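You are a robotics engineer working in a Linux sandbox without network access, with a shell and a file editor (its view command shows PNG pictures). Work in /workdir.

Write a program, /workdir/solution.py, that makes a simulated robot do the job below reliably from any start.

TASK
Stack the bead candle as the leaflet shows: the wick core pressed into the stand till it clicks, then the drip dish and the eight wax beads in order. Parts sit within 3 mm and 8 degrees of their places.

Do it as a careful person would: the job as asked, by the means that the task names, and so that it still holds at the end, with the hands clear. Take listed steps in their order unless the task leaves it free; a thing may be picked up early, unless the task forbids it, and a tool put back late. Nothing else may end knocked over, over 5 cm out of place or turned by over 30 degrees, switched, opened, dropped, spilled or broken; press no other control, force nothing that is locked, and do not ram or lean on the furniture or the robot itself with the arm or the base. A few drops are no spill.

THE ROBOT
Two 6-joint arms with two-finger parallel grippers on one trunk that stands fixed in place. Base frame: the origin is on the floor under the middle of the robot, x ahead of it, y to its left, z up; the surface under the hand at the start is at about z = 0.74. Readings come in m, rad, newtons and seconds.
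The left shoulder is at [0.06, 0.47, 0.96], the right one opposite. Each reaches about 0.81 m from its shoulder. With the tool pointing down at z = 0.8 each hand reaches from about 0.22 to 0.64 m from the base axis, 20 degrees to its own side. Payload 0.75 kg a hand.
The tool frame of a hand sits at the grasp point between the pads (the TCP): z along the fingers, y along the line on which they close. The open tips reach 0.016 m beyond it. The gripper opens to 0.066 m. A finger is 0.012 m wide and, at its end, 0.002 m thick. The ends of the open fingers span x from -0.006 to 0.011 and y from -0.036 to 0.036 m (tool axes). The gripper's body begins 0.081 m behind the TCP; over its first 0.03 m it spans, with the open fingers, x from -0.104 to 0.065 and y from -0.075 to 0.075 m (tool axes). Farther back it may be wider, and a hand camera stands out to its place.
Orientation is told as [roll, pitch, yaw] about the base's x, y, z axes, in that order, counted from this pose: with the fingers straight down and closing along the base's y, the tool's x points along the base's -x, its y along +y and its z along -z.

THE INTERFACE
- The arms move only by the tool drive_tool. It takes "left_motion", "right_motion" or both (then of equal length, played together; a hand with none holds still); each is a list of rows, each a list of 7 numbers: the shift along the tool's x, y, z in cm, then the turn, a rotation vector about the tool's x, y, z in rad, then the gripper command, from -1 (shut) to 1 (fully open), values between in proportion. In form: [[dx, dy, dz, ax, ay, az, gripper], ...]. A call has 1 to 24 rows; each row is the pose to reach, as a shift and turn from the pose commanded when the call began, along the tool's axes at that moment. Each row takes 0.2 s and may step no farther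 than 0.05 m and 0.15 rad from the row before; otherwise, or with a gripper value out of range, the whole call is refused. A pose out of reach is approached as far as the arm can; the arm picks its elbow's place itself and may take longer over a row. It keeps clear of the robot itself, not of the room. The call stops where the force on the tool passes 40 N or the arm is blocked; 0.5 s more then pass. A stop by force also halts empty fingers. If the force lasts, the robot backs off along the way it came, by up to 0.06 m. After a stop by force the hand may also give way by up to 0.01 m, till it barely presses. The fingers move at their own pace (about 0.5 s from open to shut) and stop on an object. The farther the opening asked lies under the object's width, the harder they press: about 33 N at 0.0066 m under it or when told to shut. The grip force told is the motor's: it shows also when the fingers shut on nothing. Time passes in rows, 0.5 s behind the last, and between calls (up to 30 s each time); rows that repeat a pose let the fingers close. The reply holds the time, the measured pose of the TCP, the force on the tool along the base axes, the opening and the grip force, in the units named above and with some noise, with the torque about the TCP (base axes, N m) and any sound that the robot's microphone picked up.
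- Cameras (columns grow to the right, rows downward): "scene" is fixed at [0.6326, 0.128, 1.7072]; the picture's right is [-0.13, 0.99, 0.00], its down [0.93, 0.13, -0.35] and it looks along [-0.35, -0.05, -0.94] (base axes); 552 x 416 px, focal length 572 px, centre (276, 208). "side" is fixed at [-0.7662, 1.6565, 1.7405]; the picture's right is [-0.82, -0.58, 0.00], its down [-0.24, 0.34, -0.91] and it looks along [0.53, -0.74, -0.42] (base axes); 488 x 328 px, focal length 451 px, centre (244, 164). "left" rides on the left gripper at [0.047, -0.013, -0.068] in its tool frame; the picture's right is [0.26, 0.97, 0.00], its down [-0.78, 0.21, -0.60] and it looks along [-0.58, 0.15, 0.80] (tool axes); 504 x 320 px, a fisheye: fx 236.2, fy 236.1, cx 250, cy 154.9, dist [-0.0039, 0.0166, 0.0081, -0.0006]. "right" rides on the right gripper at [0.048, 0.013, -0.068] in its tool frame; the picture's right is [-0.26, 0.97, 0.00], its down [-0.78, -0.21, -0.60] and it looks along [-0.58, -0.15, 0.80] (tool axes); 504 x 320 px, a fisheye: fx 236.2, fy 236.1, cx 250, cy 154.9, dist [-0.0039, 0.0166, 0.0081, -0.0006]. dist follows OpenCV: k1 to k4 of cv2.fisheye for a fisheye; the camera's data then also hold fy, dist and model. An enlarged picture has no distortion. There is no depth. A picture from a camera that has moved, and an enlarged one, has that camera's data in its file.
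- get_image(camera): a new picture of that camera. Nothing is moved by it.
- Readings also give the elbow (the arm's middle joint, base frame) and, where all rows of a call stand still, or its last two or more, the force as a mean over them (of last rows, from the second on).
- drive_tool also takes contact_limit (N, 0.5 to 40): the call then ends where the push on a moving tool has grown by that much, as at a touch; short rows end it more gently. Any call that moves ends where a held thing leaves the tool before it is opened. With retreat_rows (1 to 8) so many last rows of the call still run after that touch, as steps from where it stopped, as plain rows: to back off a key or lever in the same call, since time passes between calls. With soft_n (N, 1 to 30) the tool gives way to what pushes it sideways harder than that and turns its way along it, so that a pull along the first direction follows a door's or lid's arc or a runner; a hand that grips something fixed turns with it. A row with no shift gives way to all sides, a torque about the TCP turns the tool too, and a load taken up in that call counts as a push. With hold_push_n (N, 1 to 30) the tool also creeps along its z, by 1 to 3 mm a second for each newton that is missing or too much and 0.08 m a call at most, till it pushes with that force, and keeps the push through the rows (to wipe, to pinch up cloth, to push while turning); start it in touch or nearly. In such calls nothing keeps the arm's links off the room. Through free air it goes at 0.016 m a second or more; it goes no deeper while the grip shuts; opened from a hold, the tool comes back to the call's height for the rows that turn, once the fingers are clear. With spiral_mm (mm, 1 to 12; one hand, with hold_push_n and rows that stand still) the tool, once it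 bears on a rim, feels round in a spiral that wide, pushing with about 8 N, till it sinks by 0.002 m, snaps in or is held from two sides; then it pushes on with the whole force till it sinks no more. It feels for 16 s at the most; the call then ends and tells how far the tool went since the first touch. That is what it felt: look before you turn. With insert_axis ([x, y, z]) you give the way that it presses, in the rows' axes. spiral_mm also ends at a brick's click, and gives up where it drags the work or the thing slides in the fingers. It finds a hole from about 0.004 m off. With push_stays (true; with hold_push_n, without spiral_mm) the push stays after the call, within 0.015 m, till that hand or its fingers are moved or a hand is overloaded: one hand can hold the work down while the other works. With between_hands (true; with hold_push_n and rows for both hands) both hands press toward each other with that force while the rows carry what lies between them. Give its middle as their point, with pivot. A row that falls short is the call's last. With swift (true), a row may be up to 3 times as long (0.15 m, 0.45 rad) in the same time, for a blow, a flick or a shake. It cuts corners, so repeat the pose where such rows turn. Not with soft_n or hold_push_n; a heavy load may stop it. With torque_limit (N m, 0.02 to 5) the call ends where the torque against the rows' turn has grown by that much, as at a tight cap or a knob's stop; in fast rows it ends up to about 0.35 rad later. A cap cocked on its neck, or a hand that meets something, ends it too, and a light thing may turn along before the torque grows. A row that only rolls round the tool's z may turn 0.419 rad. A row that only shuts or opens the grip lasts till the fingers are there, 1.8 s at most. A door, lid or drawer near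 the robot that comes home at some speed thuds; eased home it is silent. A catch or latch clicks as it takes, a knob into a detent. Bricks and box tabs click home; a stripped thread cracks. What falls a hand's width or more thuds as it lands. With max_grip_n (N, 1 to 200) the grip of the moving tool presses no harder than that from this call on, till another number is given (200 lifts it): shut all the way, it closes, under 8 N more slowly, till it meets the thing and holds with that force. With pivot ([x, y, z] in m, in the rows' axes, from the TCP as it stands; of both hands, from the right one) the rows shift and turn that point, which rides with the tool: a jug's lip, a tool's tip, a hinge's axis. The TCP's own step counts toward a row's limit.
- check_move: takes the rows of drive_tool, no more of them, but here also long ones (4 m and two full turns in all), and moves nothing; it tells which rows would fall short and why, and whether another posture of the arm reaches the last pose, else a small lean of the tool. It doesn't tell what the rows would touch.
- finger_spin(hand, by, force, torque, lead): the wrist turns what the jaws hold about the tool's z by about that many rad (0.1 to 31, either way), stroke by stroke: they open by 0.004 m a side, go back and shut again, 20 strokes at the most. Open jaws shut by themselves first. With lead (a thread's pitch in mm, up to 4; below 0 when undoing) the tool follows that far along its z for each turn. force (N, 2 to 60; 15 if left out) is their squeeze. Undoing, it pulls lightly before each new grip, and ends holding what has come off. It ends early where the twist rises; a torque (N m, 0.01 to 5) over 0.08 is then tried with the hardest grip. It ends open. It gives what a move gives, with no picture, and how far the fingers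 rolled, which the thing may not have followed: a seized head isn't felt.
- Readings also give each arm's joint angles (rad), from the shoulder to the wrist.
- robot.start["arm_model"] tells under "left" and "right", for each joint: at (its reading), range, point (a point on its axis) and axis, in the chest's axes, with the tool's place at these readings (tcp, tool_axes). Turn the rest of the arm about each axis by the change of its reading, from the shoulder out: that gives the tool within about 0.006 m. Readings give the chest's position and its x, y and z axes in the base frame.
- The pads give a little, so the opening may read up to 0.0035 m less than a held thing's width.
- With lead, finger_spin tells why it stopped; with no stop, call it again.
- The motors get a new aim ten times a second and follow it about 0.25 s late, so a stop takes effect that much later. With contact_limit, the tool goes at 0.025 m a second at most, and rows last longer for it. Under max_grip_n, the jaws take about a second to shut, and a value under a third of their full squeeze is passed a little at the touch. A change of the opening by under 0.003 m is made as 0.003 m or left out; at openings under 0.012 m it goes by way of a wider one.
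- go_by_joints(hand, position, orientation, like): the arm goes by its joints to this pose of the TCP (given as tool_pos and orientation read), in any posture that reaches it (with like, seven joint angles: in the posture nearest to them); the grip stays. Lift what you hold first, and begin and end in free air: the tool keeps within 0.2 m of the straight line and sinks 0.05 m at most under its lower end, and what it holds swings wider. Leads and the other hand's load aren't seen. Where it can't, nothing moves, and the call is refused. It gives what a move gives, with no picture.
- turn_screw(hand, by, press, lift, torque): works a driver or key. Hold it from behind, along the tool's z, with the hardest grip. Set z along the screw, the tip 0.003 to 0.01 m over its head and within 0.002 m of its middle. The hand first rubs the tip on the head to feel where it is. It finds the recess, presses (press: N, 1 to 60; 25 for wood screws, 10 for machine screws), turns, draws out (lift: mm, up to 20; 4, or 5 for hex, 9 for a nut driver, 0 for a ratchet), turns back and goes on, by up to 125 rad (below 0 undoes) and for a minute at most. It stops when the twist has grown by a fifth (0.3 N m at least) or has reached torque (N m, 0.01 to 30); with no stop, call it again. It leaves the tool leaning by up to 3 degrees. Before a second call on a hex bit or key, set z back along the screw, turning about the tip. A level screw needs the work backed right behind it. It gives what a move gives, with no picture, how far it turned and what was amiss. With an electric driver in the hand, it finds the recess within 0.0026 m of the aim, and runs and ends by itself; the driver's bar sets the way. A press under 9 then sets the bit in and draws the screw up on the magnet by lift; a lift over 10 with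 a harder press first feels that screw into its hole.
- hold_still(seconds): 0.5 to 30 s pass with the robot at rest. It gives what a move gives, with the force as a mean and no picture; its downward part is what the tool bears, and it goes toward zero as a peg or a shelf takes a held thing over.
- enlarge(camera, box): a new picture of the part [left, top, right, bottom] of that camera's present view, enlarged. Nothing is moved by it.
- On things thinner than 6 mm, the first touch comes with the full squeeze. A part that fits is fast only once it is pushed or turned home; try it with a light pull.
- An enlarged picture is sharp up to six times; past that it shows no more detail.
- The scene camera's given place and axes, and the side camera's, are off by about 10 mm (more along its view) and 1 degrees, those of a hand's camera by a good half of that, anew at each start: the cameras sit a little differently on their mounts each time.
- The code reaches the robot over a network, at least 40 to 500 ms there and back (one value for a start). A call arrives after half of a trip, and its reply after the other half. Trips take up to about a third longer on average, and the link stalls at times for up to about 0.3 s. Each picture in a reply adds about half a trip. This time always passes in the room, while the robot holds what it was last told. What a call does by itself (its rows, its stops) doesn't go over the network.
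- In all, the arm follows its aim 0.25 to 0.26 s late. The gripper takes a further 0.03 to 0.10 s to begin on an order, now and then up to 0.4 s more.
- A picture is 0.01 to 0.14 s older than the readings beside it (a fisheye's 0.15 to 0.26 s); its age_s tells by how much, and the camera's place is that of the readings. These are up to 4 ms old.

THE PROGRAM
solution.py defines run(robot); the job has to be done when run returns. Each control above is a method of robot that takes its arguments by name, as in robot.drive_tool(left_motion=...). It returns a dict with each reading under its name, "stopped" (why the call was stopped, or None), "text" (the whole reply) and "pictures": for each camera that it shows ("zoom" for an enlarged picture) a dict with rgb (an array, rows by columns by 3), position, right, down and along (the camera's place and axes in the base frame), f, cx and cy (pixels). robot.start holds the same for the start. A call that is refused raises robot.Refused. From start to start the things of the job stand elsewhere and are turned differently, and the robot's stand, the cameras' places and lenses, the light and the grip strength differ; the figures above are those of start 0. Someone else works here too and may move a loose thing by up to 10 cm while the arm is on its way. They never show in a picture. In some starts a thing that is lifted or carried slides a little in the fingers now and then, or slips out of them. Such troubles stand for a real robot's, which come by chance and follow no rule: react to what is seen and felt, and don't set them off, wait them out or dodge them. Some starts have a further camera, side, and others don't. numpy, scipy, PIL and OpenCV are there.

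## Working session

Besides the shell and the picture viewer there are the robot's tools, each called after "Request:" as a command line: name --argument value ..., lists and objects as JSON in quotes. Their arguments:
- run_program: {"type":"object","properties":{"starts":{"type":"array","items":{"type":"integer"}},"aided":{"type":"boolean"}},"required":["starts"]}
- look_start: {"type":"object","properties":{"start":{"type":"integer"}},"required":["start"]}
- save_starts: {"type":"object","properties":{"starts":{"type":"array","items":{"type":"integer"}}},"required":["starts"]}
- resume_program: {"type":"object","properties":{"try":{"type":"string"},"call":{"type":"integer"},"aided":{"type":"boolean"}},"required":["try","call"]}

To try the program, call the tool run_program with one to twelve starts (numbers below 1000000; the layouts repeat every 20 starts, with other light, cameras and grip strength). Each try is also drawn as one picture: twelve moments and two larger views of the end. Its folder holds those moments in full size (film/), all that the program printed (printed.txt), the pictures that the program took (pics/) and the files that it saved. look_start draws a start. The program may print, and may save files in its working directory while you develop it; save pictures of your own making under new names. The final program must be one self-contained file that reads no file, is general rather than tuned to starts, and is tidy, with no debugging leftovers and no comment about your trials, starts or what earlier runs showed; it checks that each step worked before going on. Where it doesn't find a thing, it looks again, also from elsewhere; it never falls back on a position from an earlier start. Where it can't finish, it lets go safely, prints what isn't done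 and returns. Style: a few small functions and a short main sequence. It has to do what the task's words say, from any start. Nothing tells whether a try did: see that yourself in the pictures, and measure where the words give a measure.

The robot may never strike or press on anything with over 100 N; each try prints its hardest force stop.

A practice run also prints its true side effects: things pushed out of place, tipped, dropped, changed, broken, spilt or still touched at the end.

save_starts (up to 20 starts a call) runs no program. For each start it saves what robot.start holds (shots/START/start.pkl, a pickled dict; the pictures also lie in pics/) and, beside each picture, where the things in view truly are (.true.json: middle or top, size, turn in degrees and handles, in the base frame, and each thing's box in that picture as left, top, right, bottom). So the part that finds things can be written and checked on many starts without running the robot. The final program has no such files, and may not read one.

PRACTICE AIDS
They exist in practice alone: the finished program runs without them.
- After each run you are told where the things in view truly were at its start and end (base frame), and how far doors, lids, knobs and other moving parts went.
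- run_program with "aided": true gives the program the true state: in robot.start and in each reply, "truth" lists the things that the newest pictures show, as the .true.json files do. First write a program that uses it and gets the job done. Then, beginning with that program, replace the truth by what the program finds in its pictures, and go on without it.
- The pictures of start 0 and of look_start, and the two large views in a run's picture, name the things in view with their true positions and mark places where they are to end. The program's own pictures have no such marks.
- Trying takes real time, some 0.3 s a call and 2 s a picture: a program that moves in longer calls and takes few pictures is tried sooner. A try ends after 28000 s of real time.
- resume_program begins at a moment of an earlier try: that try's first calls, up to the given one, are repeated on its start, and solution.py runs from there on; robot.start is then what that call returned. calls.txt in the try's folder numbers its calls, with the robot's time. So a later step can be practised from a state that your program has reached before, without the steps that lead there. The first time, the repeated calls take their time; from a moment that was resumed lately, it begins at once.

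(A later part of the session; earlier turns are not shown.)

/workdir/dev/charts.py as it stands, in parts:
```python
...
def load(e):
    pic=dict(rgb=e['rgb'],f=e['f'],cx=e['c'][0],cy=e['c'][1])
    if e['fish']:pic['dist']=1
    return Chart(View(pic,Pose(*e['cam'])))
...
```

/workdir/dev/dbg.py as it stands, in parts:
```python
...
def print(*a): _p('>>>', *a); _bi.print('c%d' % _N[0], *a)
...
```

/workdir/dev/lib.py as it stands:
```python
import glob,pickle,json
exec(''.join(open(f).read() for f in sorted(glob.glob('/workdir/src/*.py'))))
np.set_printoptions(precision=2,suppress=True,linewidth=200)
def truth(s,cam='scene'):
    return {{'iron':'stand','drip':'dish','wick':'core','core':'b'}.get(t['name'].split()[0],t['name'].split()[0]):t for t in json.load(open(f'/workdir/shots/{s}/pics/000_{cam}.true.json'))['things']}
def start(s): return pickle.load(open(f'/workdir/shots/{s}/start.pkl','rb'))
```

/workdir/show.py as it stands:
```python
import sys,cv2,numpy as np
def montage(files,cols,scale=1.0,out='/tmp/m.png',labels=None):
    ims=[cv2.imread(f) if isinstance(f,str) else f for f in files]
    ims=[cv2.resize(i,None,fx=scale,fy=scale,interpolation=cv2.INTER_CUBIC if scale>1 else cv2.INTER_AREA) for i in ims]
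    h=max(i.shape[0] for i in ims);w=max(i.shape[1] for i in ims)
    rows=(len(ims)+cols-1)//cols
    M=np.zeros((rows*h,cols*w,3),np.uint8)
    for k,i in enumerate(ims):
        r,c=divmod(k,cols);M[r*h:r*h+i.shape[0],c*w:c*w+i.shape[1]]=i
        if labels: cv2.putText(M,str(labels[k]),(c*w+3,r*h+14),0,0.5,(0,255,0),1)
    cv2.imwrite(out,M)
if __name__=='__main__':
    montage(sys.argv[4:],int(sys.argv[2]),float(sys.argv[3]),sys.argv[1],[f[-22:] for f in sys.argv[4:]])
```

```bash
cd /workdir && cat src/c_camera.py src/d_hand.py
```

```text
# ---------------------------------------------------------------- finding things by colour

CELL = 2 * MM
GRID = np.dstack(np.meshgrid(np.arange(0.16, 0.68, CELL), np.arange(-0.46, 0.66, CELL), [TABLE], indexing="ij"))
PATCH = np.dstack(np.mgrid[-36:37, -36:37]) @ [CELL, 1j * CELL]
TO_TINTS = np.array([[1, 0, 0.117], [-1, 1, 0.117], [0, -1, 0.117]])
# From gleam to shade, against the table's wood: log red over green, log green over blue, lightness.
TINTS = {
    "table": [(-0.02, -0.04, 0.035), (0.1, 0.12, -0.09)],
    "stand": [(-0.12, -0.21, -0.23), (-0.12, -0.22, -0.5)],
    "core": [(-0.09, -0.13, 0.08), (-0.05, -0.05, -0.05)],
    "dish": [(-0.2, -0.28, 0.15), (-0.07, 0.4, 0.06), (0.05, 0.7, -0.13), (0.27, 1.0, -0.38)],
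    "fluted": [(-0.45, -0.25, 0.05), (-1.0, -0.28, -0.1)],
    "flat": [(0.22, 0.1, 0.02), (0.45, 0.8, -0.14)],
    "round": [(-0.16, -0.15, 0.12), (-0.09, -0.08, 0.035)],
    "six-sided": [(0.05, -0.55, 0.05), (0.22, -0.85, -0.1)],
    "drum": [(0.05, -0.15, -0.05), (0.33, 0.13, -0.32)],
    "flower": [(-0.25, -0.5, 0.0), (-0.6, -0.9, -0.18)],
    "cone": [(0.2, -0.42, 0.07), (0.55, -0.55, -0.035)],
    "small": [(-0.08, 0.2, 0.08), (0.03, 0.9, -0.09)],
}


def ring(inner, outer):
    """A filter that takes the mean over a ring."""
    inside = (abs(PATCH) >= inner) & (abs(PATCH) < outer)
    return inside / inside.sum()


def strip(heading, aside):
    """A filter that takes the mean over a strip as long as the core."""
    inside = abs((PATCH * np.exp(-1j * heading)).imag - aside) < 4 * MM
    return inside / inside.sum()


def lying(place, heading):
    """The pose of a core that lies with its middle at place."""
    return Pose(place, attitude(heading, 90 * DEG)).along(-CORE_LENGTH / 2)


class Chart:
    """A picture laid flat on the table."""

    def __init__(self, view):
        self.view = view
        tints = np.float32(np.log(view.rgb + 8.0) @ TO_TINTS)
        flat = self.lay(tints, 0)
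        wood = flat[(flat > [0.08, 0.15, 1.5]).all(2)]
        self.tints = tints - (np.median(wood, axis=0) if len(wood) else 0)
        misses = {name: np.min([self.miss(*np.float32(pair)) for pair in zip(shades, shades[1:])], axis=0)
                  for name, shades in TINTS.items()}
        least = np.min(list(misses.values()), axis=0)
        self.likeness = {name: np.exp((0.8 * least - miss) / 0.12 ** 2) for name, miss in misses.items()}

    def miss(self, gleam, shade):
        """For each pixel, the squared distance of its tint from a range of tints."""
        tints, span = self.tints - gleam, shade - gleam
        return ((tints - np.clip(tints @ span / (span @ span), 0, 1)[..., None] * span) ** 2).sum(2)

    def lay(self, image, height):
        return cv2.remap(image, np.float32(self.view.pixels(GRID + height * UP)), None, cv2.INTER_LINEAR)

    def guesses(self, name):
        """Poses on the table that the thing may have, the likeliest first."""
        likeness, radius = self.likeness[name.split()[-1]], SHAPES[name].radius
        flat, around = self.lay(likeness, 15 * MM), ring(radius, radius + 12 * MM)
        if name == "fallen core":
            headings = np.arange(0, 180, 4) * DEG
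            strips = ([cv2.filter2D(flat, -1, strip(heading, aside)) for aside in (0, -0.012, 0.012)] for heading in headings)
            ridges = np.dstack([middle - np.maximum(*sides) for middle, *sides in strips])
            return [lying(GRID[cell], headings[ridges[cell].argmax()]) for cell in self.peaks(ridges.max(2), around)]
        if name == "core":
            shaft = np.mean([self.lay(likeness, height * MM) for height in range(35, 150, 10)], axis=0)
            score = cv2.filter2D(shaft, -1, ring(0, 4 * MM) - ring(8 * MM, 16 * MM))
        else:
            score = cv2.filter2D(flat, -1, ring(max(5 * MM, radius - 24 * MM), radius) - around)
        return [Pose(GRID[cell], np.eye(3)) for cell in self.peaks(score, around)]

    def peaks(self, score, around):
        """The cells with the best scores, of those that have bare table around them."""
        score = score * (0.15 + cv2.filter2D(self.lay(self.likeness["table"], 15 * MM), -1, around))
        peaks = (score == ndimage.maximum_filter(score, 21)) & (score > 0.05)
        return sorted(zip(*peaks.nonzero()), key=lambda cell: -score[cell])[:4]


# ---------------------------------------------------------------- a camera

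FAIR, SURE = 0.4, 0.48  # matches: enough for a thing that is known to be there, and for one that is sought
TILTS = [turn(tilt * DEG * np.array([np.cos(way), np.sin(way), 0]))
         for tilt in (20, 40) for way in np.arange(0, 360, 45) * DEG]
SWIVELS = [turn((about + by) * DEG * UP) for about in (0, 180) for by in range(-6, 7, 2)]


def camera_pose(picture):
    axes = np.array([picture["right"], picture["down"], picture["along"]], float).T
    return Pose(np.array(picture["position"], float), turn(turn_vector(axes)))


class Camera:
    def __init__(self, robot, name):
        self.robot, self.name = robot, name
        self.lens = robot.start["pictures"][name]
        self.eye = camera_pose(self.lens)
        self.offset = np.zeros(3)  # from where the scene camera sees a thing to where this one does

    def viewpoint(self):
        return self.eye

    def chart(self):
        viewpoint = self.viewpoint()
        return Chart(View(self.robot.get_image(camera=self.name)["pictures"][self.name], viewpoint))

    def enlarge(self, points, slack):
        """A new, enlarged view of the points, with slack round them; None if they are out of sight."""
        whole = View(self.lens, self.viewpoint())
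        pixels = whole.pixels(points)
        margin = whole.f * slack / np.linalg.norm(points.mean(0) - whole.camera.place) + 3
        middle, half = (pixels.min(0) + pixels.max(0)) / 2, np.maximum(np.ptp(pixels, axis=0) / 2 + margin, 34)
        low, high = np.clip(middle - half, 0, whole.size), np.clip(middle + half, 0, whole.size)
        if (high - low).min() < 20:
            return None
        reply = self.robot.enlarge(camera=self.name, box=[int(side) for side in (*low, *high)])
        return View(reply["pictures"]["zoom"], whole.camera)

    def look(self, shape, guess, slack, stiffness=100.0, turns=(), sought=False):
        """The pose of the shape near the guess, or None. In doubt, the guess is also tried in the given turns."""
        view = self.enlarge(guess.carry(shape.points), slack)
        if not view:
            return None
        fits = [fit(view, shape, [guess], slack, stiffness)]
        if turns and (sought or fits[0][0] < SURE):
            fits.append(fit(view, shape, [guess.turned(by, guess.carry(shape.middle)) for by in turns], slack, stiffness))
        match, pose = max(fits, key=lambda entry: entry[0])
        return pose if match > (SURE if sought else FAIR) else None

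    def find_near(self, name, guess):
        """The pose of a thing on the table near the guess, or None. What only looks like it fits at a wrong distance."""
        shape, turns = SHAPES[name], TILTS if name in ORDER else SWIVELS if name == "fallen core" else ()
        guess = guess.shifted((TABLE + (name != "stand") * 7 * MM + self.offset[2] - shape.lowest(guess)) * UP)
        pose = self.look(shape, guess, 0.025, 100.0 if name in ORDER else 1e4, turns, sought=True)
        if not pose:
            return None
        ray = pose.carry(shape.middle) - self.eye.place
        stretch = (shape.lowest(guess) - shape.lowest(pose)) / ray[2]
        if abs(stretch) > 0.08:
            return None
        return pose.shifted(ray * stretch) if self.name == "scene" else pose

    def find(self, name, chart):
        """The pose of a thing anywhere on the chart, or None."""
        return next(filter(None, (self.find_near(name, guess) for guess in chart.guesses(name))), None)


# ---------------------------------------------------------------- a hand

WIDE = 0.066
ARM = 0.606  # from the shoulder to the wrist, when stretched
TCP, TIPS = np.array([0.0, 0.0, 0.2]), np.array([0.006, 0.0, 0.216])  # from the wrist, in the tool's axes
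CRUISE = 0.955

# The wrist's place about the shoulder, and the tool's angles. With no tilt the fingers lie in the arm's plane,
# and the wrist can pass through its straight position without spinning.
Polar = namedtuple("Polar", "bearing radius height lean tilt roll")
PARK = Polar(0.0, 0.16, 1.235, 0.2, 0.0, 0.0)


class Hand(Camera):
    """One arm with its camera. Its pose is that of the point between the fingertips, with the tool's axes."""

    def __init__(self, robot, name):
        super().__init__(robot, name)
        self.shoulder = np.add(robot.start["arm_model"][name]["point"][1], robot.start["chest position"])
        self.reply = robot.start
        self.errors = np.zeros(3)  # of the wrist's readings: bend, twist of the forearm, roll
        self.mount = self.pose.inverse() @ self.eye
        self.command = self.measured
        self.opening = WIDE
        self.held = None  # the pose of the held part, in the hand's frame
        self.taken_at = None
        self.parked = self.fingers_found = self.clicked = False

    # ---- kinematics

    def reading(self, name):
        return np.array(self.reply[f"{self.name}_{name}"], float)

    @property
    def measured(self):
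        axes = Rotation.from_euler("xyz", self.reading("orientation")).as_matrix() @ attitude(0, 0)
        return self.to_polar(Pose(self.reading("tool_pos") - axes @ TCP, axes))

    @property
    def pose(self):
        return self.pose_at(self.measured)

    def bearing(self, place):
        return np.arctan2(*(place - self.shoulder)[1::-1])

    def stretch(self, polar):
        return np.hypot(polar.radius, polar.height - self.shoulder[2]) / ARM

    def to_polar(self, wrist):
        bearing = self.bearing(wrist.place)
        angles = Rotation.from_matrix(attitude(bearing, 0).T @ wrist.axes).as_euler("YXZ") * [-1, 1, 1]
        return Polar(bearing, level_distance(wrist.place, self.shoulder), wrist.place[2], *angles)

    def wrist_at(self, polar):
        bearing, radius, height, lean, *angles = polar
        return Pose(self.shoulder * [1, 1, 0] + turn(bearing * UP) @ [radius, 0, height],
                    attitude(bearing, lean) @ Rotation.from_euler("XZ", angles).as_matrix())

    def forearm(self, wrist):
        arm = wrist - self.shoulder
        return attitude(self.bearing(wrist), angle_between(arm, -UP) - np.arccos(min(np.linalg.norm(arm) / ARM, 1)))

    def pose_at(self, polar):
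        """Where the hand truly is when its readings are these."""
        wrist, axes = self.wrist_at(polar)
        axes = turn(self.forearm(wrist)[:, 1:] @ self.errors[:2]) @ axes @ turn(self.errors[2] * UP)
        return Pose(wrist + axes @ TIPS, axes)

    def polar_for(self, pose):
        """The readings at which the hand truly has this pose."""
        wrist = pose.carry(-TIPS)
        axes = turn(-self.forearm(wrist)[:, 1:] @ self.errors[:2]) @ pose.axes @ turn(-self.errors[2] * UP)
        return self.to_polar(Pose(wrist, axes))

    def in_plane(self, pose, pivot, most=np.pi):
        """The pose turned about the vertical till the tool has no tilt, unless it has more than most."""
        for _ in range(4):
            polar = self.polar_for(pose)
            if polar.lean > 15 * DEG and abs(polar.tilt) < most:
                share = polar.radius / level_distance(pivot, self.shoulder)
                pose = pose.turned(turn(share * polar.tilt / np.sin(polar.lean) * UP), pivot)
        return pose

    def aim(self, place, held=None):
        """The pose that stands the held part upright at place."""
        held = held or self.held
        axes = attitude(self.bearing(place), 30 * DEG)
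        axes = swing(axes @ held.axis, UP) @ axes
        return self.in_plane(Pose(place - axes @ held.place, axes), place)

    # ---- moving

    def send(self, command, pace=0.035, **options):
        """Take the arm's command to new polar values, drawn in to what it can reach."""
        command = Polar(*command)
        while self.stretch(command) > 0.996 and command.radius > 0.3:
            command = command._replace(radius=command.radius - MM)
        change = abs(np.subtract(command, self.command))
        reach = max(command.radius, self.command.radius) + 0.15
        travel = np.linalg.norm(change[:5] * [reach, 1, 1, 0.2, 0.2])
        way = np.linspace(self.command, command, int(max(travel / pace, change[[0, 3, 4, 5]].sum() / 0.14)) + 2)
        tools = [self.wrist_at(polar).along(TCP[2]) for polar in way]
        for first in range(1, len(tools), 24):
            steps = [tools[first - 1].inverse() @ tool for tool in tools[first:first + 24]]
            rows = [[*(100 * step.place), *turn_vector(step.axes), 2 * self.opening / WIDE - 1] for step in steps]
            self.accept(self.robot.drive_tool(**{f"{self.name}_motion": np.array(rows).tolist()}, **options))
        self.command = command

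    def accept(self, reply):
        self.reply = reply
        self.clicked |= "snap" in reply["text"] or "click" in reply["text"]
        if reply["stopped"] or "out of reach" in reply["text"]:
            self.command, self.parked = self.measured, False
            raise Trouble(reply["stopped"] or f"the {self.name} arm fell short")

    def move(self, goal, pace=0.033):
        """Go to the goal through free air, to within about a centimetre. The arm sags, the more so when it rises."""
        self.parked = False
        polar = self.polar_for(self.in_plane(goal, goal.place, 2.5 * DEG))
        sag = polar.radius * (0.035 if polar.height > self.measured.height - 0.02 else 0.015)
        self.send(np.add(polar, [0, 2 * MM, sag, 0, 0, 0]), pace)

    def nudge(self, goal, low=-np.inf, high=np.inf):
        """Command the goal plus what the hand now lags behind its command, kept between low and high."""
        lag = np.clip(np.subtract(self.command, self.measured), low, high) * [1, 1, 1, 1, 0, 0]
        self.send(self.polar_for(self.in_plane(goal, goal.place, 2.5 * DEG)) + lag, 4 * MM)

    def glide(self, goal, stride=6 * MM, within=1.2 * MM, steer=0.015):
        """Go along the vertical through the goal in short strides, steering by no more than steer.

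        Gives False where the hand comes to bear on something first.
        """
        way = np.sign(goal.place[2] - self.pose.place[2] - 4 * MM)
        lag, room = np.subtract(self.command, self.measured), np.array([2 * steer, steer, 1, 1, 1, 1])
        free, drag = self.command, max(self.reading("contact_force")[2], 1.5)
        progress, settling = stride, 0
        for _ in range(int(abs(goal.place[2] - self.pose.place[2]) / stride) + 16):
            here = self.pose.place
            left = way * (goal.place[2] - here[2])
            if left < 1.5 * MM:
                left, settling = 0, settling + 1
                if level_distance(goal.place, here) < within or settling > 4:
                    return True
            elif progress < MM:
                left = max(left, 4 * MM)
            self.nudge(goal.at_height(here[2] + way * min(left, stride)), lag - room, lag + room)
            progress, push = way * (self.pose.place[2] - here[2]), self.reading("contact_force")[2]
            if progress > 2.5 * MM and push < drag + 2:
                free, drag = self.command, max(drag, push)
            elif progress < MM and push > drag + 4:
                self.send(free)
                return False
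        return False

    def push(self, goal, force):
        """Push down along the vertical through the goal till it clicks or the force is reached, then ease off."""
        lag, back = np.subtract(self.command, self.measured), unit((self.shoulder - goal.place) * [1, 1, 0])
        for _ in range(24):
            felt = self.reading("contact_force")[2]
            if self.clicked or felt > force or self.pose.place[2] < goal.place[2] - 8 * MM:
                break
            yielding = 0.1 * MM * felt * back
            self.nudge(goal.at_height(self.pose.place[2] - 5 * MM).shifted(yielding))
        self.send(self.measured._replace(tilt=0) + lag * [1, 1, 0.5, 0.5, 0, 1])

    def rise(self, height=CRUISE):
        if self.pose.place[2] < height - 0.015:
            now = self.measured
            self.send(self.command._replace(height=now.height + height - self.pose.place[2] + 0.035 * now.radius))

    def travel(self, goal):
        """Go to the goal over the top of everything on the table."""
        self.rise()
        if goal.place[2] < CRUISE - 0.005:
            polar = self.polar_for(goal)
            self.move(self.pose_at(polar._replace(height=polar.height + CRUISE - goal.place[2])))
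        self.move(goal)

    def park(self):
        """Go out of the scene camera's way. The last stretch is by the joints, which unwinds the wrist."""
        for _ in range(0 if self.parked else 3):
            with suppress(Trouble):
                self.rise(CRUISE + 0.03)
                self.send(PARK, pace=0.045)
            with suppress(Trouble, self.robot.Refused):
                self.accept(self.robot.go_by_joints(hand=self.name, position=self.wrist_at(PARK).carry(TCP).tolist(),
                                                    orientation=[0, -PARK.lean, 0], like=[0, -0.4, 0, 2, 0, 1.3, 0]))
                self.command, self.parked = PARK, True
                return

    def grip(self, opening, force=200):
        self.opening = opening
        self.send(self.command, max_grip_n=force)

    def is_holding(self):
        return self.held and self.reading("gripper_width") > self.opening + 4 * MM

    # ---- seeing

    def viewpoint(self):
        self.send(self.command)
        self.eye = self.pose @ self.mount
        return self.eye

    def stand_off(self, place, short, lean):
        """Go to cruising height, so far short of place."""
        bearing = self.bearing(place)
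        radius = np.clip(level_distance(place, self.shoulder) - short, 0.17, 0.55)
        self.travel(self.pose_at(Polar(bearing, radius - TIPS[2] * np.sin(lean), CRUISE + TIPS[2] * np.cos(lean), lean, 0, 0)))

    def overlook(self, name, seen):
        """Look from above for a thing that the scene camera has seen, and round about; gives its pose or None."""
        self.opening = WIDE
        self.stand_off(seen.place + self.offset, 0.12, 0.0)
        self.find_fingers()
        return self.find_near(name, seen.shifted(self.offset)) or self.find(name, self.chart())

    def find_fingers(self):
        """Learn how the camera sits on the hand, from where it sees the open fingers."""
        if not self.fingers_found:
            fingers = Fingers(float(self.reading("gripper_width")))
            view = self.enlarge(self.pose.carry(fingers.points), 0.012)
            match, pose = fit(view, fingers, [self.pose], 0.02, 1e4)
            if match > 0.55:
                self.mount, self.fingers_found = pose.inverse() @ view.camera, True

    def calibrate(self, seen):
        """Learn the wrist's errors from views of the level stand, and the offset from the scene camera."""
        stand = self.overlook("stand", seen)
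        if not stand:
            raise Trouble(f"the {self.name} hand does not see the stand")
        sightings = []

        def misfit(errors):
            self.errors = errors
            return np.hstack([(self.pose_at(polar) @ pose).axis[:2] for polar, pose in sightings] + [0.08 * errors])

        for short, lean in ((0.12, 0.0), (0.21, 38 * DEG)):
            self.stand_off(stand.place, short, lean)
            self.find_fingers()
            stand = self.see("stand", STAND, stand, 0.03, 1e3)
            sightings.append((self.measured, self.pose.inverse() @ stand))
            self.errors = least_squares(misfit, self.errors).x
            stand = self.pose @ sightings[-1][1]
        self.offset = stand.place - seen.place

    def see(self, name, shape, guess, slack, stiffness=100.0):
        turns = TILTS if stiffness <= 100 else ()
        pose = self.look(shape, guess, slack, stiffness, turns) or self.look(shape, guess, 2 * slack, stiffness, turns)
        if not pose:
            raise Trouble(f"the {self.name} hand lost sight of the {name}")
        return pose

    def see_held(self, name):
        """Check that the part is still in the fingers, and learn how it sits there."""
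        if not self.is_holding():
            raise Trouble(f"the {name} is not in the fingers")
        shape, stiffness = (SHAPES[name], 100.0) if name in ORDER else (CORE_FOOT, 1e5)
        pose = self.see(name, shape, self.pose @ self.held, 0.01, stiffness)
        self.held = self.pose.inverse() @ pose
```

```bash
cd /workdir && cat src/e_table.py src/f_job.py; cat dev/dbg.py dev/drop.py dev/ed.py
```

```text
# ---------------------------------------------------------------- the table, and how to take things off it

SOCKET, POST = 16 * MM, 34 * MM  # heights in the stand: of the seated core's foot, and of the post
DECK = (0.168, 0.875)  # front and top of the plate that the arms stand on
# Leans of the fingers against a part's axis, and what they cost. Past the first four, it has to be taken anew.
BEAD_LEANS = {30: 0.0, 22: 0.3, 38: 0.3, 45: 1.0, 10: 0.0, -5: 0.5, 58: 0.5, 70: 1.0}
CORE_LEANS = {47: 0.0, 40: 0.3, 58: 0.5, 67: 1.0, 90: 1.0, -90: 1.0}
# Boxes round the hand in mm, from the fingertips: camera, rail, bracket and wrist.
BOXES = [((30, -32, -100), (62, 32, -75)), ((-28, -78, -125), (28, 78, -97)),
         ((-120, -25, -150), (-30, 25, -100)), ((-45, -45, -250), (45, 45, -125))]
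BODY = np.vstack([np.stack(np.meshgrid(*np.linspace(low, high, 7).T), -1).reshape(-1, 3) for low, high in BOXES]) * MM
FOREARM = np.array(list(product([40], (-25, 0, 25), range(-200, 1, 20)))) * MM  # its underside, from the wrist

Grasp = namedtuple("Grasp", "cost lean spin")


def seat_height(name):
    """The height of a part's foot over that of the core, in the finished candle. The first bead lies in the dish."""
    below = ORDER[:ORDER.index(name)]
    return POST - SOCKET + sum(2.7 * MM if other == "dish" else SHAPES[other].height for other in below)


def opening_for(name):
    return min(2 * SHAPES[name].radius + 0.022, WIDE)


def in_hand(name, lean):
    """The pose of a part in the hand's frame, when the fingers lean by that much against its axis."""
    height = max(SHAPES[name].widest_at, 7 * MM) if name in ORDER else 38 * MM
    return Pose(height * UP, attitude(0, lean * DEG)).along(4 * MM).inverse()


def lean_of(held):
    return np.arctan2(*-held.axis[::2]) / DEG


def grasp_poses(hand, name, part, lean, spins):
    tilt = swing(UP, part.axis) if angle_between(UP, part.axis) > 6 * DEG else np.eye(3)
    upright = hand.aim(part.place, in_hand(name, lean))
    return [upright.turned(tilt @ turn(spin * UP), part.place) for spin in spins]


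class Table:
    """What the scene camera shows of the things on the table."""

    def __init__(self, robot):
        self.scene = Camera(robot, "scene")
        self.hands = [Hand(robot, "left"), Hand(robot, "right")]
        self.undone = ["core", *ORDER]

    def survey(self):
        for hand in self.hands:
            hand.park()
        self.chart = self.scene.chart()
        self.places = {name: guess.place for name in ORDER if name in self.undone for guess in self.chart.guesses(name)[:1]}
        self.stand = self.locate("stand")[1].at_height(TABLE).place

    def locate(self, *names):
        """The name and pose of the first of these things that is found. The hands seek what the scene camera misses."""
        for name in names:
            if pose := self.scene.find(name, self.chart):
                return name, pose
        for hand, across, name in product(self.hands, (0.0, 0.45, 0.9), names):
            pose = hand.overlook(name, Pose(np.array([0.42, across * hand.shoulder[1], TABLE]), np.eye(3)))
            hand.park()
            if pose:
                return name, pose.shifted(-hand.offset)
        raise Trouble(f"the {names[0]} is nowhere to be seen")

    def shows_on_core(self, name):
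        """Whether the scene picture has the part's colour where its top is to be."""
        shape, angles = SHAPES[name], np.arange(0, 360, 15) * DEG
        top = self.stand + (SOCKET + seat_height(name) + shape.height) * UP
        points = top + 0.65 * shape.radius * np.c_[np.cos(angles), np.sin(angles), 0 * angles]
        return sample(self.chart.likeness[name], self.chart.view.pixels(points)[None]).mean() > 0.3

    def seated_core(self, hand):
        return Pose(self.stand + hand.offset + SOCKET * UP, np.eye(3))

    def can_deliver(self, hand, name, held):
        """Whether the hand, holding the part like this, can put it in its place."""
        (least, most), height = ((17, 52), CORE_LENGTH + 0.05) if name in ORDER else ((30, 75), 0.03)
        polar = hand.polar_for(hand.aim(self.seated_core(hand).along(height).place, held))
        return least < lean_of(held) < most and hand.stretch(polar) < (0.992 if hand.held else 0.975)

    def crowding(self, hand, name, pose):
        """What it costs for the open hand at pose to come near other things, the boards or the robot's deck."""
        fingers = [(x * wide, y * (opening_for(name) / 2 + out), z) for x in (-1, 1) for y in (-1, 1)
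                   for wide, out, z in np.linspace((5, 2, 0), (20, 38, -80), 7) * MM]
        wrist = pose.carry(-TIPS)
        points = np.vstack([pose.carry(np.vstack([BODY, fingers])), Pose(wrist, hand.forearm(wrist)).carry(FOREARM)])
        heights = points[:, 2] - hand.offset[2] - TABLE
        columns = [(self.stand, 0.055, 0.012, 1), (self.stand, 0.015, POST, 1)]
        if name in ORDER:
            columns += [(self.stand, 0.03, SOCKET + seat_height(name), 5), (self.stand, 0.012, 0.172, 10)]
        columns += [(place, SHAPES[other].radius, SHAPES[other].height + 0.012, 1)
                    for other, place in self.places.items() if other != name]
        gaps = [(np.maximum(level_distance(points, place + hand.offset) - radius, heights - top), weight)
                for place, radius, top, weight in columns]
        gaps += [(heights[:len(BODY)] - 0.009, 1), ((points[:, ::2] - DECK).max(1), 3)]
        return sum(3 * weight * max(1 - gap.min() / 0.012, 0) ** 2 for gap, weight in gaps)

    def grasp_cost(self, hand, name, part, pose):
        polar, closing = hand.polar_for(pose), pose.axes[:, 1]
        if hand.stretch(polar) > 0.985 or abs(polar.roll) > 2.75 or polar.radius < 0.12:
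            return np.inf
        cost = hand.stretch(polar) ** 8 + 0.5 * abs(polar.roll) + (closing[2] / 0.18) ** 2
        if abs(polar.tilt) > 1.5 * DEG:
            wrist, axes = hand.wrist_at(polar)
            twist, bend, roll = Rotation.from_matrix(hand.forearm(wrist).T @ axes).as_euler("ZYZ")
            if abs(twist) > 2.4 or abs(roll) > 2.75 or bend < 10 * DEG:
                return np.inf
            cost += 0.2 + (bend < 20 * DEG)
        if SHAPES[name].lobes == 6:
            cost += 1 + np.cos(6 * np.arctan2(*(closing @ part.axes)[1::-1]))
        return cost + self.crowding(hand, name, pose)

    def best_grasp(self, hand, name, part, spins=np.arange(-176, 180, 8) * DEG):
        grasps = []
        for lean, cost in (BEAD_LEANS if name in ORDER else CORE_LEANS).items():
            cost += 3 * (not self.can_deliver(hand, name, in_hand(name, lean)))
            grasps += [Grasp(cost + self.grasp_cost(hand, name, part, pose), lean, spin)
                       for spin, pose in zip(spins, grasp_poses(hand, name, part, lean, spins))]
        return min(grasps)

    def roughness(self, name):
        """For each cell of the table, how much the picture changes within the part's reach. Other parts count too."""
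        tints = cv2.GaussianBlur(self.chart.lay(self.chart.tints, 0), (0, 0), 2) @ [1, 1, -1]
        rough = cv2.morphologyEx(tints, cv2.MORPH_GRADIENT, np.uint8(ring(0, SHAPES[name].radius + 0.018) > 0))
        for other, place in [("stand", self.stand), *self.places.items()]:
            rough += (other != name) * (level_distance(GRID, place) < SHAPES[name].radius + SHAPES[other].radius + 0.02)
        return rough

    def resting_pose(self, hand, name):
        """The pose in which the hand lays its part on a free place, from where either hand can take it well."""
        shape, rough, lean = SHAPES[name], self.roughness(name), lean_of(hand.held)
        lean, rolls = (np.clip(lean, -15, 50), [0]) if name in ORDER else (max(abs(lean) - 90, -25), np.arange(-2, 3) * 1.2)
        spots, plans = GRID[::8, ::8].reshape(-1, 3), [(30, None)]
        for spot, roll in product(spots[(abs(spots - self.stand) < [0.08, 0.45, 1]).all(1)], rolls):
            pose = Pose(spot, attitude(hand.bearing(spot) + roll, lean * DEG))
            pose = hand.in_plane(pose.shifted(-pose.axes @ hand.held.carry(shape.middle)), spot)
            pose = pose.shifted((TABLE - shape.lowest(pose @ hand.held)) * UP)
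            part = pose @ hand.held
            cells = (part.carry(np.outer(np.linspace(0, shape.height, 8), UP)) - GRID[0, 0]) / CELL
            roughness = sample(rough, cells[None, :, 1::-1]).max()
            if roughness < (0.2 if name in ORDER else 0.5):
                part = Pose(spot, np.eye(3)) if name in ORDER else lying(spot, np.arctan2(*part.axis[1::-1]))
                cost = self.grasp_cost(hand, name, part, pose.shifted(hand.offset))
                plans.append((10 * roughness + cost + 2 * self.plain_cost(name, part), pose.shifted(hand.offset)))
        return min(plans, key=lambda plan: plan[0])[1]

    def plain_cost(self, name, part):
        """The cost of the best grasp with level fingers on a part that stands upright or lies."""
        heading = np.arctan2(*part.axis[1::-1])
        return min(self.best_grasp(hand, name, part.shifted(hand.offset),
                                   [0 if name in ORDER else heading - hand.bearing(part.place)]) for hand in self.hands).cost


# ---------------------------------------------------------------- the steps of the job

def let_go(hand, opening=WIDE):
    """Open the fingers and draw them back."""
    hand.held = None
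    hand.grip(opening)
    hand.move(hand.pose.along(-0.05), pace=0.012)


def put_back(hand):
    """Free the hand. What it still holds goes back to where it was taken."""
    with suppress(Trouble):
        hand.accept(hand.robot.hold_still(seconds=1.5))
        if hand.is_holding():
            hand.travel(hand.taken_at.shifted(0.04 * UP))
            hand.glide(hand.taken_at)
    with suppress(Trouble):
        let_go(hand)


def reach_round(table, hand, name, part):
    """Bring the open fingers round a part, by sight; gives its pose."""
    shape, hand.opening = SHAPES[name], opening_for(name)
    clear, stiffness = (shape.height, 100.0) if name in ORDER else (0.012, 1e4)

    def grasp():
        return grasp_poses(hand, name, part, lean, [spin])[0]

    for _ in range(3):
        cost, lean, spin = table.best_grasp(hand, name, part)
        if cost > 40:
            raise Trouble(f"the {hand.name} hand cannot get at the {name}")
        hand.travel(grasp().along(-8 * MM - shape.height / 4).shifted((clear + 0.018) * UP))
        planned, part = part, hand.see(name, shape, part, 0.02, stiffness)
        if angle_between(planned.axis, part.axis) < 12 * DEG:
            break
    hand.glide(grasp().shifted((clear + 4 * MM) * UP), stride=8 * MM, within=2 * MM)
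    part = hand.see(name, shape, part, 8 * MM, stiffness)
    for allowed in (3.5 * MM, 6 * MM):
        hand.glide(grasp(), within=2 * MM)
        part = hand.see(name, shape, part, 8 * MM, stiffness)
        if np.linalg.norm(grasp().place - hand.pose.place) < allowed:
            return part
    raise Trouble(f"the fingers did not get round the {name}")


def pick(table, *names):
    """Pick a part up with the hand that suits it best; gives that hand."""
    name, seen = table.locate(*names)
    hand = min(table.hands, key=lambda hand: table.best_grasp(hand, name, seen.shifted(hand.offset)))
    part = hand.overlook(name, seen)
    if not part:
        raise Trouble(f"the {name} is not where it was")
    part = reach_round(table, hand, name, part)
    held = hand.pose.inverse() @ part
    hand.held, hand.taken_at = held.shifted([0, -held.place[1], 0]), hand.pose
    hand.grip(*((1.2 * SHAPES[name].radius, 20) if name in ORDER else (0, 200)))
    hand.glide(hand.pose.shifted(0.03 * UP), stride=0.012, within=0.01, steer=5 * MM)
    hand.see_held(name)
    return hand


def set_down(table, hand, name):
    """Lay the held part where it can be taken anew."""
    pose = table.resting_pose(hand, name)
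    if not pose:
        raise Trouble(f"there is no room to set the {name} down")
    hand.travel(pose.shifted(0.04 * UP))
    hand.glide(pose.shifted(-0.01 * UP), within=0.01, steer=5 * MM)
    let_go(hand, opening_for(name))


def insert_core(table, hand):
    """Bring the core's foot over the stand's hole and push it in lightly; gives the stand's pose."""
    stand = table.seated_core(hand).along(-SOCKET)
    go = hand.move if angle_between((hand.pose @ hand.held).axis, UP) < 10 * DEG else hand.travel
    go(hand.aim(stand.place + 0.07 * UP + 0.06 * unit((hand.shoulder - stand.place) * [1, 1, 0])))
    stand = hand.see("stand", SHAPES["stand"], stand, 0.1, 1e5)
    for _ in range(10):
        if level_distance(hand.pose.carry(hand.held.place), stand.place) > 0.015:
            hand.move(hand.aim(stand.place + (POST + 0.025) * UP))
        hand.glide(hand.aim(stand.place + (POST + 8 * MM) * UP))
        hand.see_held("core")
        stand = hand.look(STAND, stand, 0.012, 1e6) or hand.see("stand", SHAPES["stand"], stand, 0.11, 1e6)
        if level_distance(hand.pose.carry(hand.held.place), stand.place) < 2 * MM:
            with suppress(Trouble):
                hand.push(hand.aim(stand.place + POST * UP - 4 * MM * UP), 14)
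            if hand.pose.carry(hand.held.place)[2] < stand.place[2] + POST - 8 * MM or not hand.is_holding():
                return stand
    raise Trouble("the core missed its hole")


def press_core(hand, stand):
    """Let the core drop into the hole and right itself, take it anew and press it home."""
    grasp = hand.aim(stand.place + SOCKET * UP, in_hand("core", lean_of(hand.held)))
    for _ in range(5):
        with suppress(Trouble):
            hand.grip(0.025)
            hand.glide(grasp)
            hand.grip(0)
            if hand.is_holding():
                hand.push(hand.pose, 32)
        if hand.clicked or not hand.is_holding():
            break
    let_go(hand)
    if not hand.clicked:
        raise Trouble("the core did not click")


def seat_core(table, name):
    """One go at the core; True once it has clicked into the stand."""
    for hand in table.hands:
        hand.calibrate(Pose(table.stand, np.eye(3)))
        hand.park()
    hand = pick(table, "core", "fallen core")
    if table.can_deliver(hand, name, hand.held):
        press_core(hand, insert_core(table, hand))
        return True
    set_down(table, hand, "fallen core")
    return False


def thread(table, hand, name):
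    """Lower the held part over the wick and down the core, as far as the palm leaves room; True if it is then seated."""
    shape, core = SHAPES[name], table.seated_core(hand)

    def over(height):
        return hand.aim(core.along(CORE_LENGTH).place + height * UP)

    hand.travel(over(0.05))
    hand.see_held(name)
    core = hand.see("wick", CORE_TIP, core, 0.025, 1e6)
    eye = hand.held.inverse().carry(hand.mount.place)
    hover = eye[2] * shape.radius / (np.hypot(*eye[:2]) - shape.radius) + 4 * MM
    for _ in range(3):
        hand.glide(over(hover))
        hand.see_held(name)
        core = hand.see("wick", CORE_TIP, core, 8 * MM, 1e6)
        if level_distance(over(0).place, hand.pose.place) < 1.8 * MM:
            break
    hand.offset = core.along(CORE_LENGTH).place - (CORE_LENGTH + SOCKET) * UP - table.stand
    if not hand.glide(over(-0.012), within=0.01):
        raise Trouble(f"the {name} missed the wick")
    depth = min(CORE_LENGTH - seat_height(name) - 3 * MM, 0.095 / abs(hand.held.axis[2]), 0.118)
    hand.glide(over(-depth), stride=0.012, within=0.01, steer=2 * MM)
    if hand.pose.place[2] > over(-0.016).place[2]:
        raise Trouble(f"the {name} caught on the core's tip")
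    let_go(hand)
    seat = core.along(seat_height(name))
    part = hand.look(shape, seat, 0.012, 1e3)
    return part is not None and np.linalg.norm(part.place - seat.place) < 8 * MM


def stack(table, name):
    """One go at a part; True if it is on the core afterwards."""
    if table.shows_on_core(name):
        return True
    hand = pick(table, name)
    if table.can_deliver(hand, name, hand.held):
        return thread(table, hand, name)
    set_down(table, hand, name)
    return False


def persist(table, step, name):
    """Survey the table and try the step, anew after each trouble; True once it is done."""
    for _ in range(8):
        try:
            table.survey()
            if step(table, name):
                return True
        except Trouble as trouble:
            print(f"Trouble: {trouble}")
            for hand in table.hands:
                if hand.held:
                    put_back(hand)
    return False


def run(robot):
    table = Table(robot)
    for name in list(table.undone):
        if not persist(table, seat_core if name == "core" else stack, name):
            print("Not done: " + ", ".join(table.undone))
            break
        table.undone.remove(name)
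    for hand in table.hands:
        hand.park()


# ---- development logging
import pickle as _pk, time as _tm, traceback as _tb, builtins as _bi
np.set_printoptions(precision=1, suppress=True, linewidth=200)
_LOG = []; _T = {}; _N = [0]; _CH = []; _OUT = open('trace.txt', 'w'); _t0 = _tm.time()
def _p(*a): _bi.print(*a, file=_OUT); _OUT.flush()
def print(*a): _p('>>>', *a); _bi.print('c%d' % _N[0], *a)
_fit = fit
def _name(shape):
    for k, v in list(SHAPES.items()) + list(globals().items()):
        if v is shape: return k
    return type(shape).__name__
def fit(view, shape, guesses, slack, stiffness=100.0):
    m, p = _fit(view, shape, guesses, slack, stiffness)
    c = shape.middle; n = _name(shape); t = _T.get('core' if 'core' in n.lower() else n)
    _p('  #%d c%d fit %s %.2f at' % (len(_LOG), _N[0], n, m), p.place * 1000, 'd', (p.carry(c) - guesses[0].carry(c)) * 1000, 'ax', p.axis[:2] / DEG,
       *(('| err', (p.along(shape.height / 2).place - t['centre']) * 1000, 'tilt', t['tilt']) if t else ()))
    _LOG.append(dict(name=n, jpg=cv2.imencode('.jpg', view.rgb, [1, 95])[1], f=view.f, c=view.centre + .5, cam=tuple(view.camera), guesses=[tuple(g) for g in guesses],
                     slack=slack, stiff=stiffness, m=m, pose=tuple(p), px=np.float32(view.outline(shape, p)[1]), truth=dict(_T), call=_N[0]))
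    return m, p
_ci = Chart.__init__
def _chart(s, view, *a):
    _ci(s, view, *a); _CH.append(dict(rgb=view.rgb, f=view.f, c=view.centre + .5, cam=tuple(view.camera), fish=view.fisheye, truth=dict(_T), call=_N[0]))
Chart.__init__ = _chart
_CUR = ['core']
def _rel():
    if 'stand' in _T and _CUR[0] in _T:
        s = np.array(_T['stand']['centre']); t = _T[_CUR[0]]
        return 'true stand %s/%d %s rel %s/%d' % (s[:2] * 1000, _T['stand']['tilt'], _CUR[0], (t['centre'] - s * [1, 1, 0]) * 1000, t['tilt'])
_send = Hand.send
def _sendlog(s, command, *a, **k):
    old = s.command; _send(s, command, *a, **k)
    if command is old and not k: return
    d = np.subtract(s.measured, s.command)
    _p('     c%d %s' % (_N[0], s.name[0]), s.pose.place * 1000, 'lag', d[:4] * [s.command[1], 1, 1, .216] * 1000, 'att', np.array(s.command[3:]) / DEG, 'q', s.reading('joint angles')[4:] / DEG,
       'F', s.reading('contact_force'), 'w %.1f' % (s.reading('gripper_width') * 1000), _rel() if s.held else '')
Hand.send = _sendlog
_gl = Hand.glide
def _glide(s, goal, *a, **k):
    r = _gl(s, goal, *a, **k); _p('   glide', r, 'off', (s.pose.place - goal.place) * 1000); return r
Hand.glide = _glide
_sh = Hand.see_held
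def _see_held(s, *a, **k):
    _sh(s, *a, **k); t = s.held.inverse(); h = unit(t.axis * [1, 1, 0])
    _p('   held: tips ahead %.1f up %.1f lean %.1f side %.1f' % (t.place @ h * 1000, t.place[2] * 1000, np.arctan2(-s.held.axis[0], -s.held.axis[2]) / DEG, s.held.axis[1] / DEG))
Hand.see_held = _see_held
def _wrap(owner, n, show=False):
    f = getattr(owner, n) if owner else globals()[n]
    def g(*a, **k):
        w = [x for x in a if isinstance(x, str)]
        if n in ('stack', 'seat_core'): _CUR[0] = w[0]
        if n == 'best_grasp' and len(a) > 4: return f(*a, **k)
        _p('== %s' % n, *w, *[x.name for x in a if isinstance(x, Hand)], 'c%d t%.0f' % (_N[0], _tm.time() - _t0))
        r = f(*a, **k)
        if show: _p('   ->', r if not isinstance(r, np.ndarray) else r * 1000)
        if n == 'calibrate': _p('   errors', a[0].errors / DEG, 'offset', a[0].offset * 1000)
        return r
    setattr(owner, n, g) if owner else globals().__setitem__(n, g)
for _n in ('stack', 'seat_core', 'pick', 'thread', 'set_down', 'take', 'let_go', 'insert_core', 'press_core'):
    if _n in globals(): _wrap(None, _n)
_wrap(Table, 'best_grasp', True); _wrap(Table, 'resting_pose'); _wrap(Hand, 'push'); _wrap(Hand, 'calibrate'); _wrap(Table, 'shows_on_core', True); _wrap(Hand, 'overlook'); _wrap(Table, 'survey')
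class _Spy:
    def __init__(s, r): s._r = r; s.start = r.start; s.Refused = r.Refused; s._see(r.start)
    def _see(s, r):
        for t in r.get('truth', []):
            k = t['name'].split()[0]; _T[{'iron': 'stand', 'drip': 'dish', 'wick': 'core', 'core': 'board'}.get(k, k)] = t
    def __getattr__(s, n):
        def call(**kw):
            _N[0] += 1
            if '_hook' in globals(): _hook(n, kw)
            r = getattr(s._r, n)(**kw); s._see(r)
            ex = [l for l in r['text'].split('\n') if not l.startswith(('left_', 'right_', 'chest', 'clock', 'stops so far')) and 'joints allow' not in l]
            if ex and n not in ('enlarge', 'get_image'): _p('   !c%d' % _N[0], n, ex)
            return r
        return call
_run = run
def run(robot):
    try: _run(_Spy(robot))
    except RuntimeError as e: print(e)
    except Exception: print(_tb.format_exc()[-700:])
    print('end, %.0f s' % (_tm.time() - _t0))
    _pk.dump(_LOG, open('log.pkl', 'wb')); _pk.dump(_CH, open('charts.pkl', 'wb')); _OUT.close()


import inspect as _in, random as _rd
_DROP = {'core': 1}
_STOP = 'dish'
def _hook(n, kw):
    if _CUR[0] == _STOP: raise RuntimeError('enough')
    rows = kw.get('left_motion') or kw.get('right_motion')
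    if n == 'drive_tool' and _DROP.get(_CUR[0]) and len(rows) > 3 and any(f.function in ('thread', 'insert_core') for f in _in.stack(0)) and not any(f.function in ('rise', 'glide') for f in _in.stack(0)):
        _DROP[_CUR[0]] -= 1
        for r in rows[_rd.randrange(0, len(rows) - 1):]: r[6] = min(1, r[6] + 1)
def sub(p,a,b):
    p='/workdir/'+p;s=open(p).read();assert s.count(a)==1,(p,s.count(a),a);open(p,'w').write(s.replace(a,b))
def block(p,a,b,new):
    p='/workdir/'+p;s=open(p).read();i=s.index(a);j=s.index(b,i+1) if b else len(s);open(p,'w').write(s[:i]+new+s[j:])
```

```bash
cd /workdir && ls runs | tail -20; ls runs/013_start11; cat dev/charts.py dev/see.py tr.sh; cat runs/013_start11/printed.txt | head -30
```

```text
005_start38
006_start0
007_start0
008_start0
008_start1
009_start0
009_start11
009_start18
009_start5
010_start11
011_start11
011_start14
011_start17
011_start18
011_start2
011_start5
013_start11
013_start14
013_start24
013_start27
calls.txt
charts.pkl
film
film.png
log.pkl
pics
printed.txt
solution.py
trace.txt
import sys;sys.path[:0]=['dev','.']
from lib import *
from show import montage
def load(e):
    pic=dict(rgb=e['rgb'],f=e['f'],cx=e['c'][0],cy=e['c'][1])
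    if e['fish']:pic['dist']=1
    return Chart(View(pic,Pose(*e['cam'])))
if __name__=='__main__':
    C=pickle.load(open(sys.argv[1]+'/charts.pkl','rb'));n=sys.argv[2];ims=[]
    print([(i,e['call'],e['fish']) for i,e in enumerate(C)])
    for i in sys.argv[3:]:
        e=C[int(i)];c=load(e);ims+=[e['rgb'][...,::-1],np.uint8(np.dstack([c.likeness[n]]*3)*255)]
        u=c.view.pixels(np.array(e['truth'][n]['centre']));print(u,c.spots(n))
    montage(ims,2,1.4)
import sys,pickle,cv2,numpy as np;sys.path[:0]=['.']
from show import montage
L=pickle.load(open(sys.argv[1]+'/log.pkl','rb'));ims=[];lab=[]
sel=sys.argv[3:]
for i,e in enumerate(L):
    if sel and str(i) not in sel and e['name'] not in sel:continue
    im=cv2.imdecode(e['jpg'],1)[:,:,::-1].copy()
    for u in e['px']:
        if np.abs(u).max()<5000: cv2.circle(im,tuple(int(x) for x in np.round(u*8)),9,(0,255,0),-1,cv2.LINE_AA,3)
    ims.append(im);lab.append('%d %s %.2f'%(i,e['name'],e['m']))
sc=float(sys.argv[2]);montage(ims,min(len(ims),int(3.1/sc)),sc,labels=lab)
# tr.sh RUN from to : trace between call numbers
awk -v a=$2 -v b=$3 '{ if (match($0,/c[0-9]+/)) c=substr($0,RSTART+1,RLENGTH-1)+0; if (c>=a && c<=b) print }' runs/$1/trace.txt | sed 's/  */ /g; s/\[ /[/g; s/ \]/]/g; s/true stand//; s/np.float64//g; s/ q \[[^]]*\]//; s/ att \[[^]]*\]//' | cut -c1-200
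c72 Trouble: the core is not in the fingers
c252 Trouble: the fallen core is not where it was
c429 Trouble: the fallen core is not where it was
c608 Trouble: the fallen core is not where it was
c785 Trouble: the fallen core is not where it was
c962 Trouble: the fallen core is not where it was
c1141 Trouble: the fallen core is not where it was
c1318 Trouble: the fallen core is not where it was
c1318 Not done: core, dish, fluted, flat, round, six-sided, drum, flower, cone, small
c1321 end, 1381 s
```

```bash
cd /workdir && sed -i 's/c\.spots(n)/[g.place for g in c.guesses(n)]/' dev/charts.py && cat dev/lib.py show.py && cat > dev/t13.py <<'E'
import sys;sys.path[:0]=['dev','.']
from lib import *
from charts import load
from show import montage
ims=[]
for r in ('11','14','24','27'):
    C=pickle.load(open('runs/013_start%s/charts.pkl'%r,'rb'))
    S=[e for e in C if not e['fish']]
    e=S[1];print(r,e['call'],e['truth']['core'])
    c=load(e);ims+=[e['rgb'][...,::-1],np.uint8(np.dstack([c.likeness['core']]*3)*255)]
montage(ims,4,1)
E
python3 dev/t13.py
```

```text
import glob,pickle,json
exec(''.join(open(f).read() for f in sorted(glob.glob('/workdir/src/*.py'))))
np.set_printoptions(precision=2,suppress=True,linewidth=200)
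def truth(s,cam='scene'):
    return {{'iron':'stand','drip':'dish','wick':'core','core':'b'}.get(t['name'].split()[0],t['name'].split()[0]):t for t in json.load(open(f'/workdir/shots/{s}/pics/000_{cam}.true.json'))['things']}
def start(s): return pickle.load(open(f'/workdir/shots/{s}/start.pkl','rb'))
import sys,cv2,numpy as np
def montage(files,cols,scale=1.0,out='/tmp/m.png',labels=None):
    ims=[cv2.imread(f) if isinstance(f,str) else f for f in files]
    ims=[cv2.resize(i,None,fx=scale,fy=scale,interpolation=cv2.INTER_CUBIC if scale>1 else cv2.INTER_AREA) for i in ims]
    h=max(i.shape[0] for i in ims);w=max(i.shape[1] for i in ims)
    rows=(len(ims)+cols-1)//cols
    M=np.zeros((rows*h,cols*w,3),np.uint8)
    for k,i in enumerate(ims):
        r,c=divmod(k,cols);M[r*h:r*h+i.shape[0],c*w:c*w+i.shape[1]]=i
        if labels: cv2.putText(M,str(labels[k]),(c*w+3,r*h+14),0,0.5,(0,255,0),1)
    cv2.imwrite(out,M)
if __name__=='__main__':
    montage(sys.argv[4:],int(sys.argv[2]),float(sys.argv[3]),sys.argv[1],[f[-22:] for f in sys.argv[4:]])
11 79 {'name': 'wick core', 'centre': [0.283, 0.05, 0.745], 'size': [0.01, 0.01, 0.152], 'yaw': -154.0, 'tilt': 90, 'foot_top_z': [0.738, 0.752]}
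14 83 {'name': 'wick core', 'centre': [0.393, -0.012, 0.754], 'size': [0.01, 0.01, 0.152], 'yaw': -4.0, 'tilt': 90, 'foot_top_z': [0.748, 0.76]}
24 80 {'name': 'wick core', 'centre': [0.319, 0.049, 0.751], 'size': [0.01, 0.01, 0.152], 'yaw': 29.0, 'tilt': 96, 'foot_top_z': [0.736, 0.766]}
27 78 {'name': 'wick core', 'centre': [0.474, -0.01, 0.758], 'size': [0.01, 0.01, 0.152], 'yaw': 168.0, 'tilt': 87, 'foot_top_z': [0.748, 0.768]}
```

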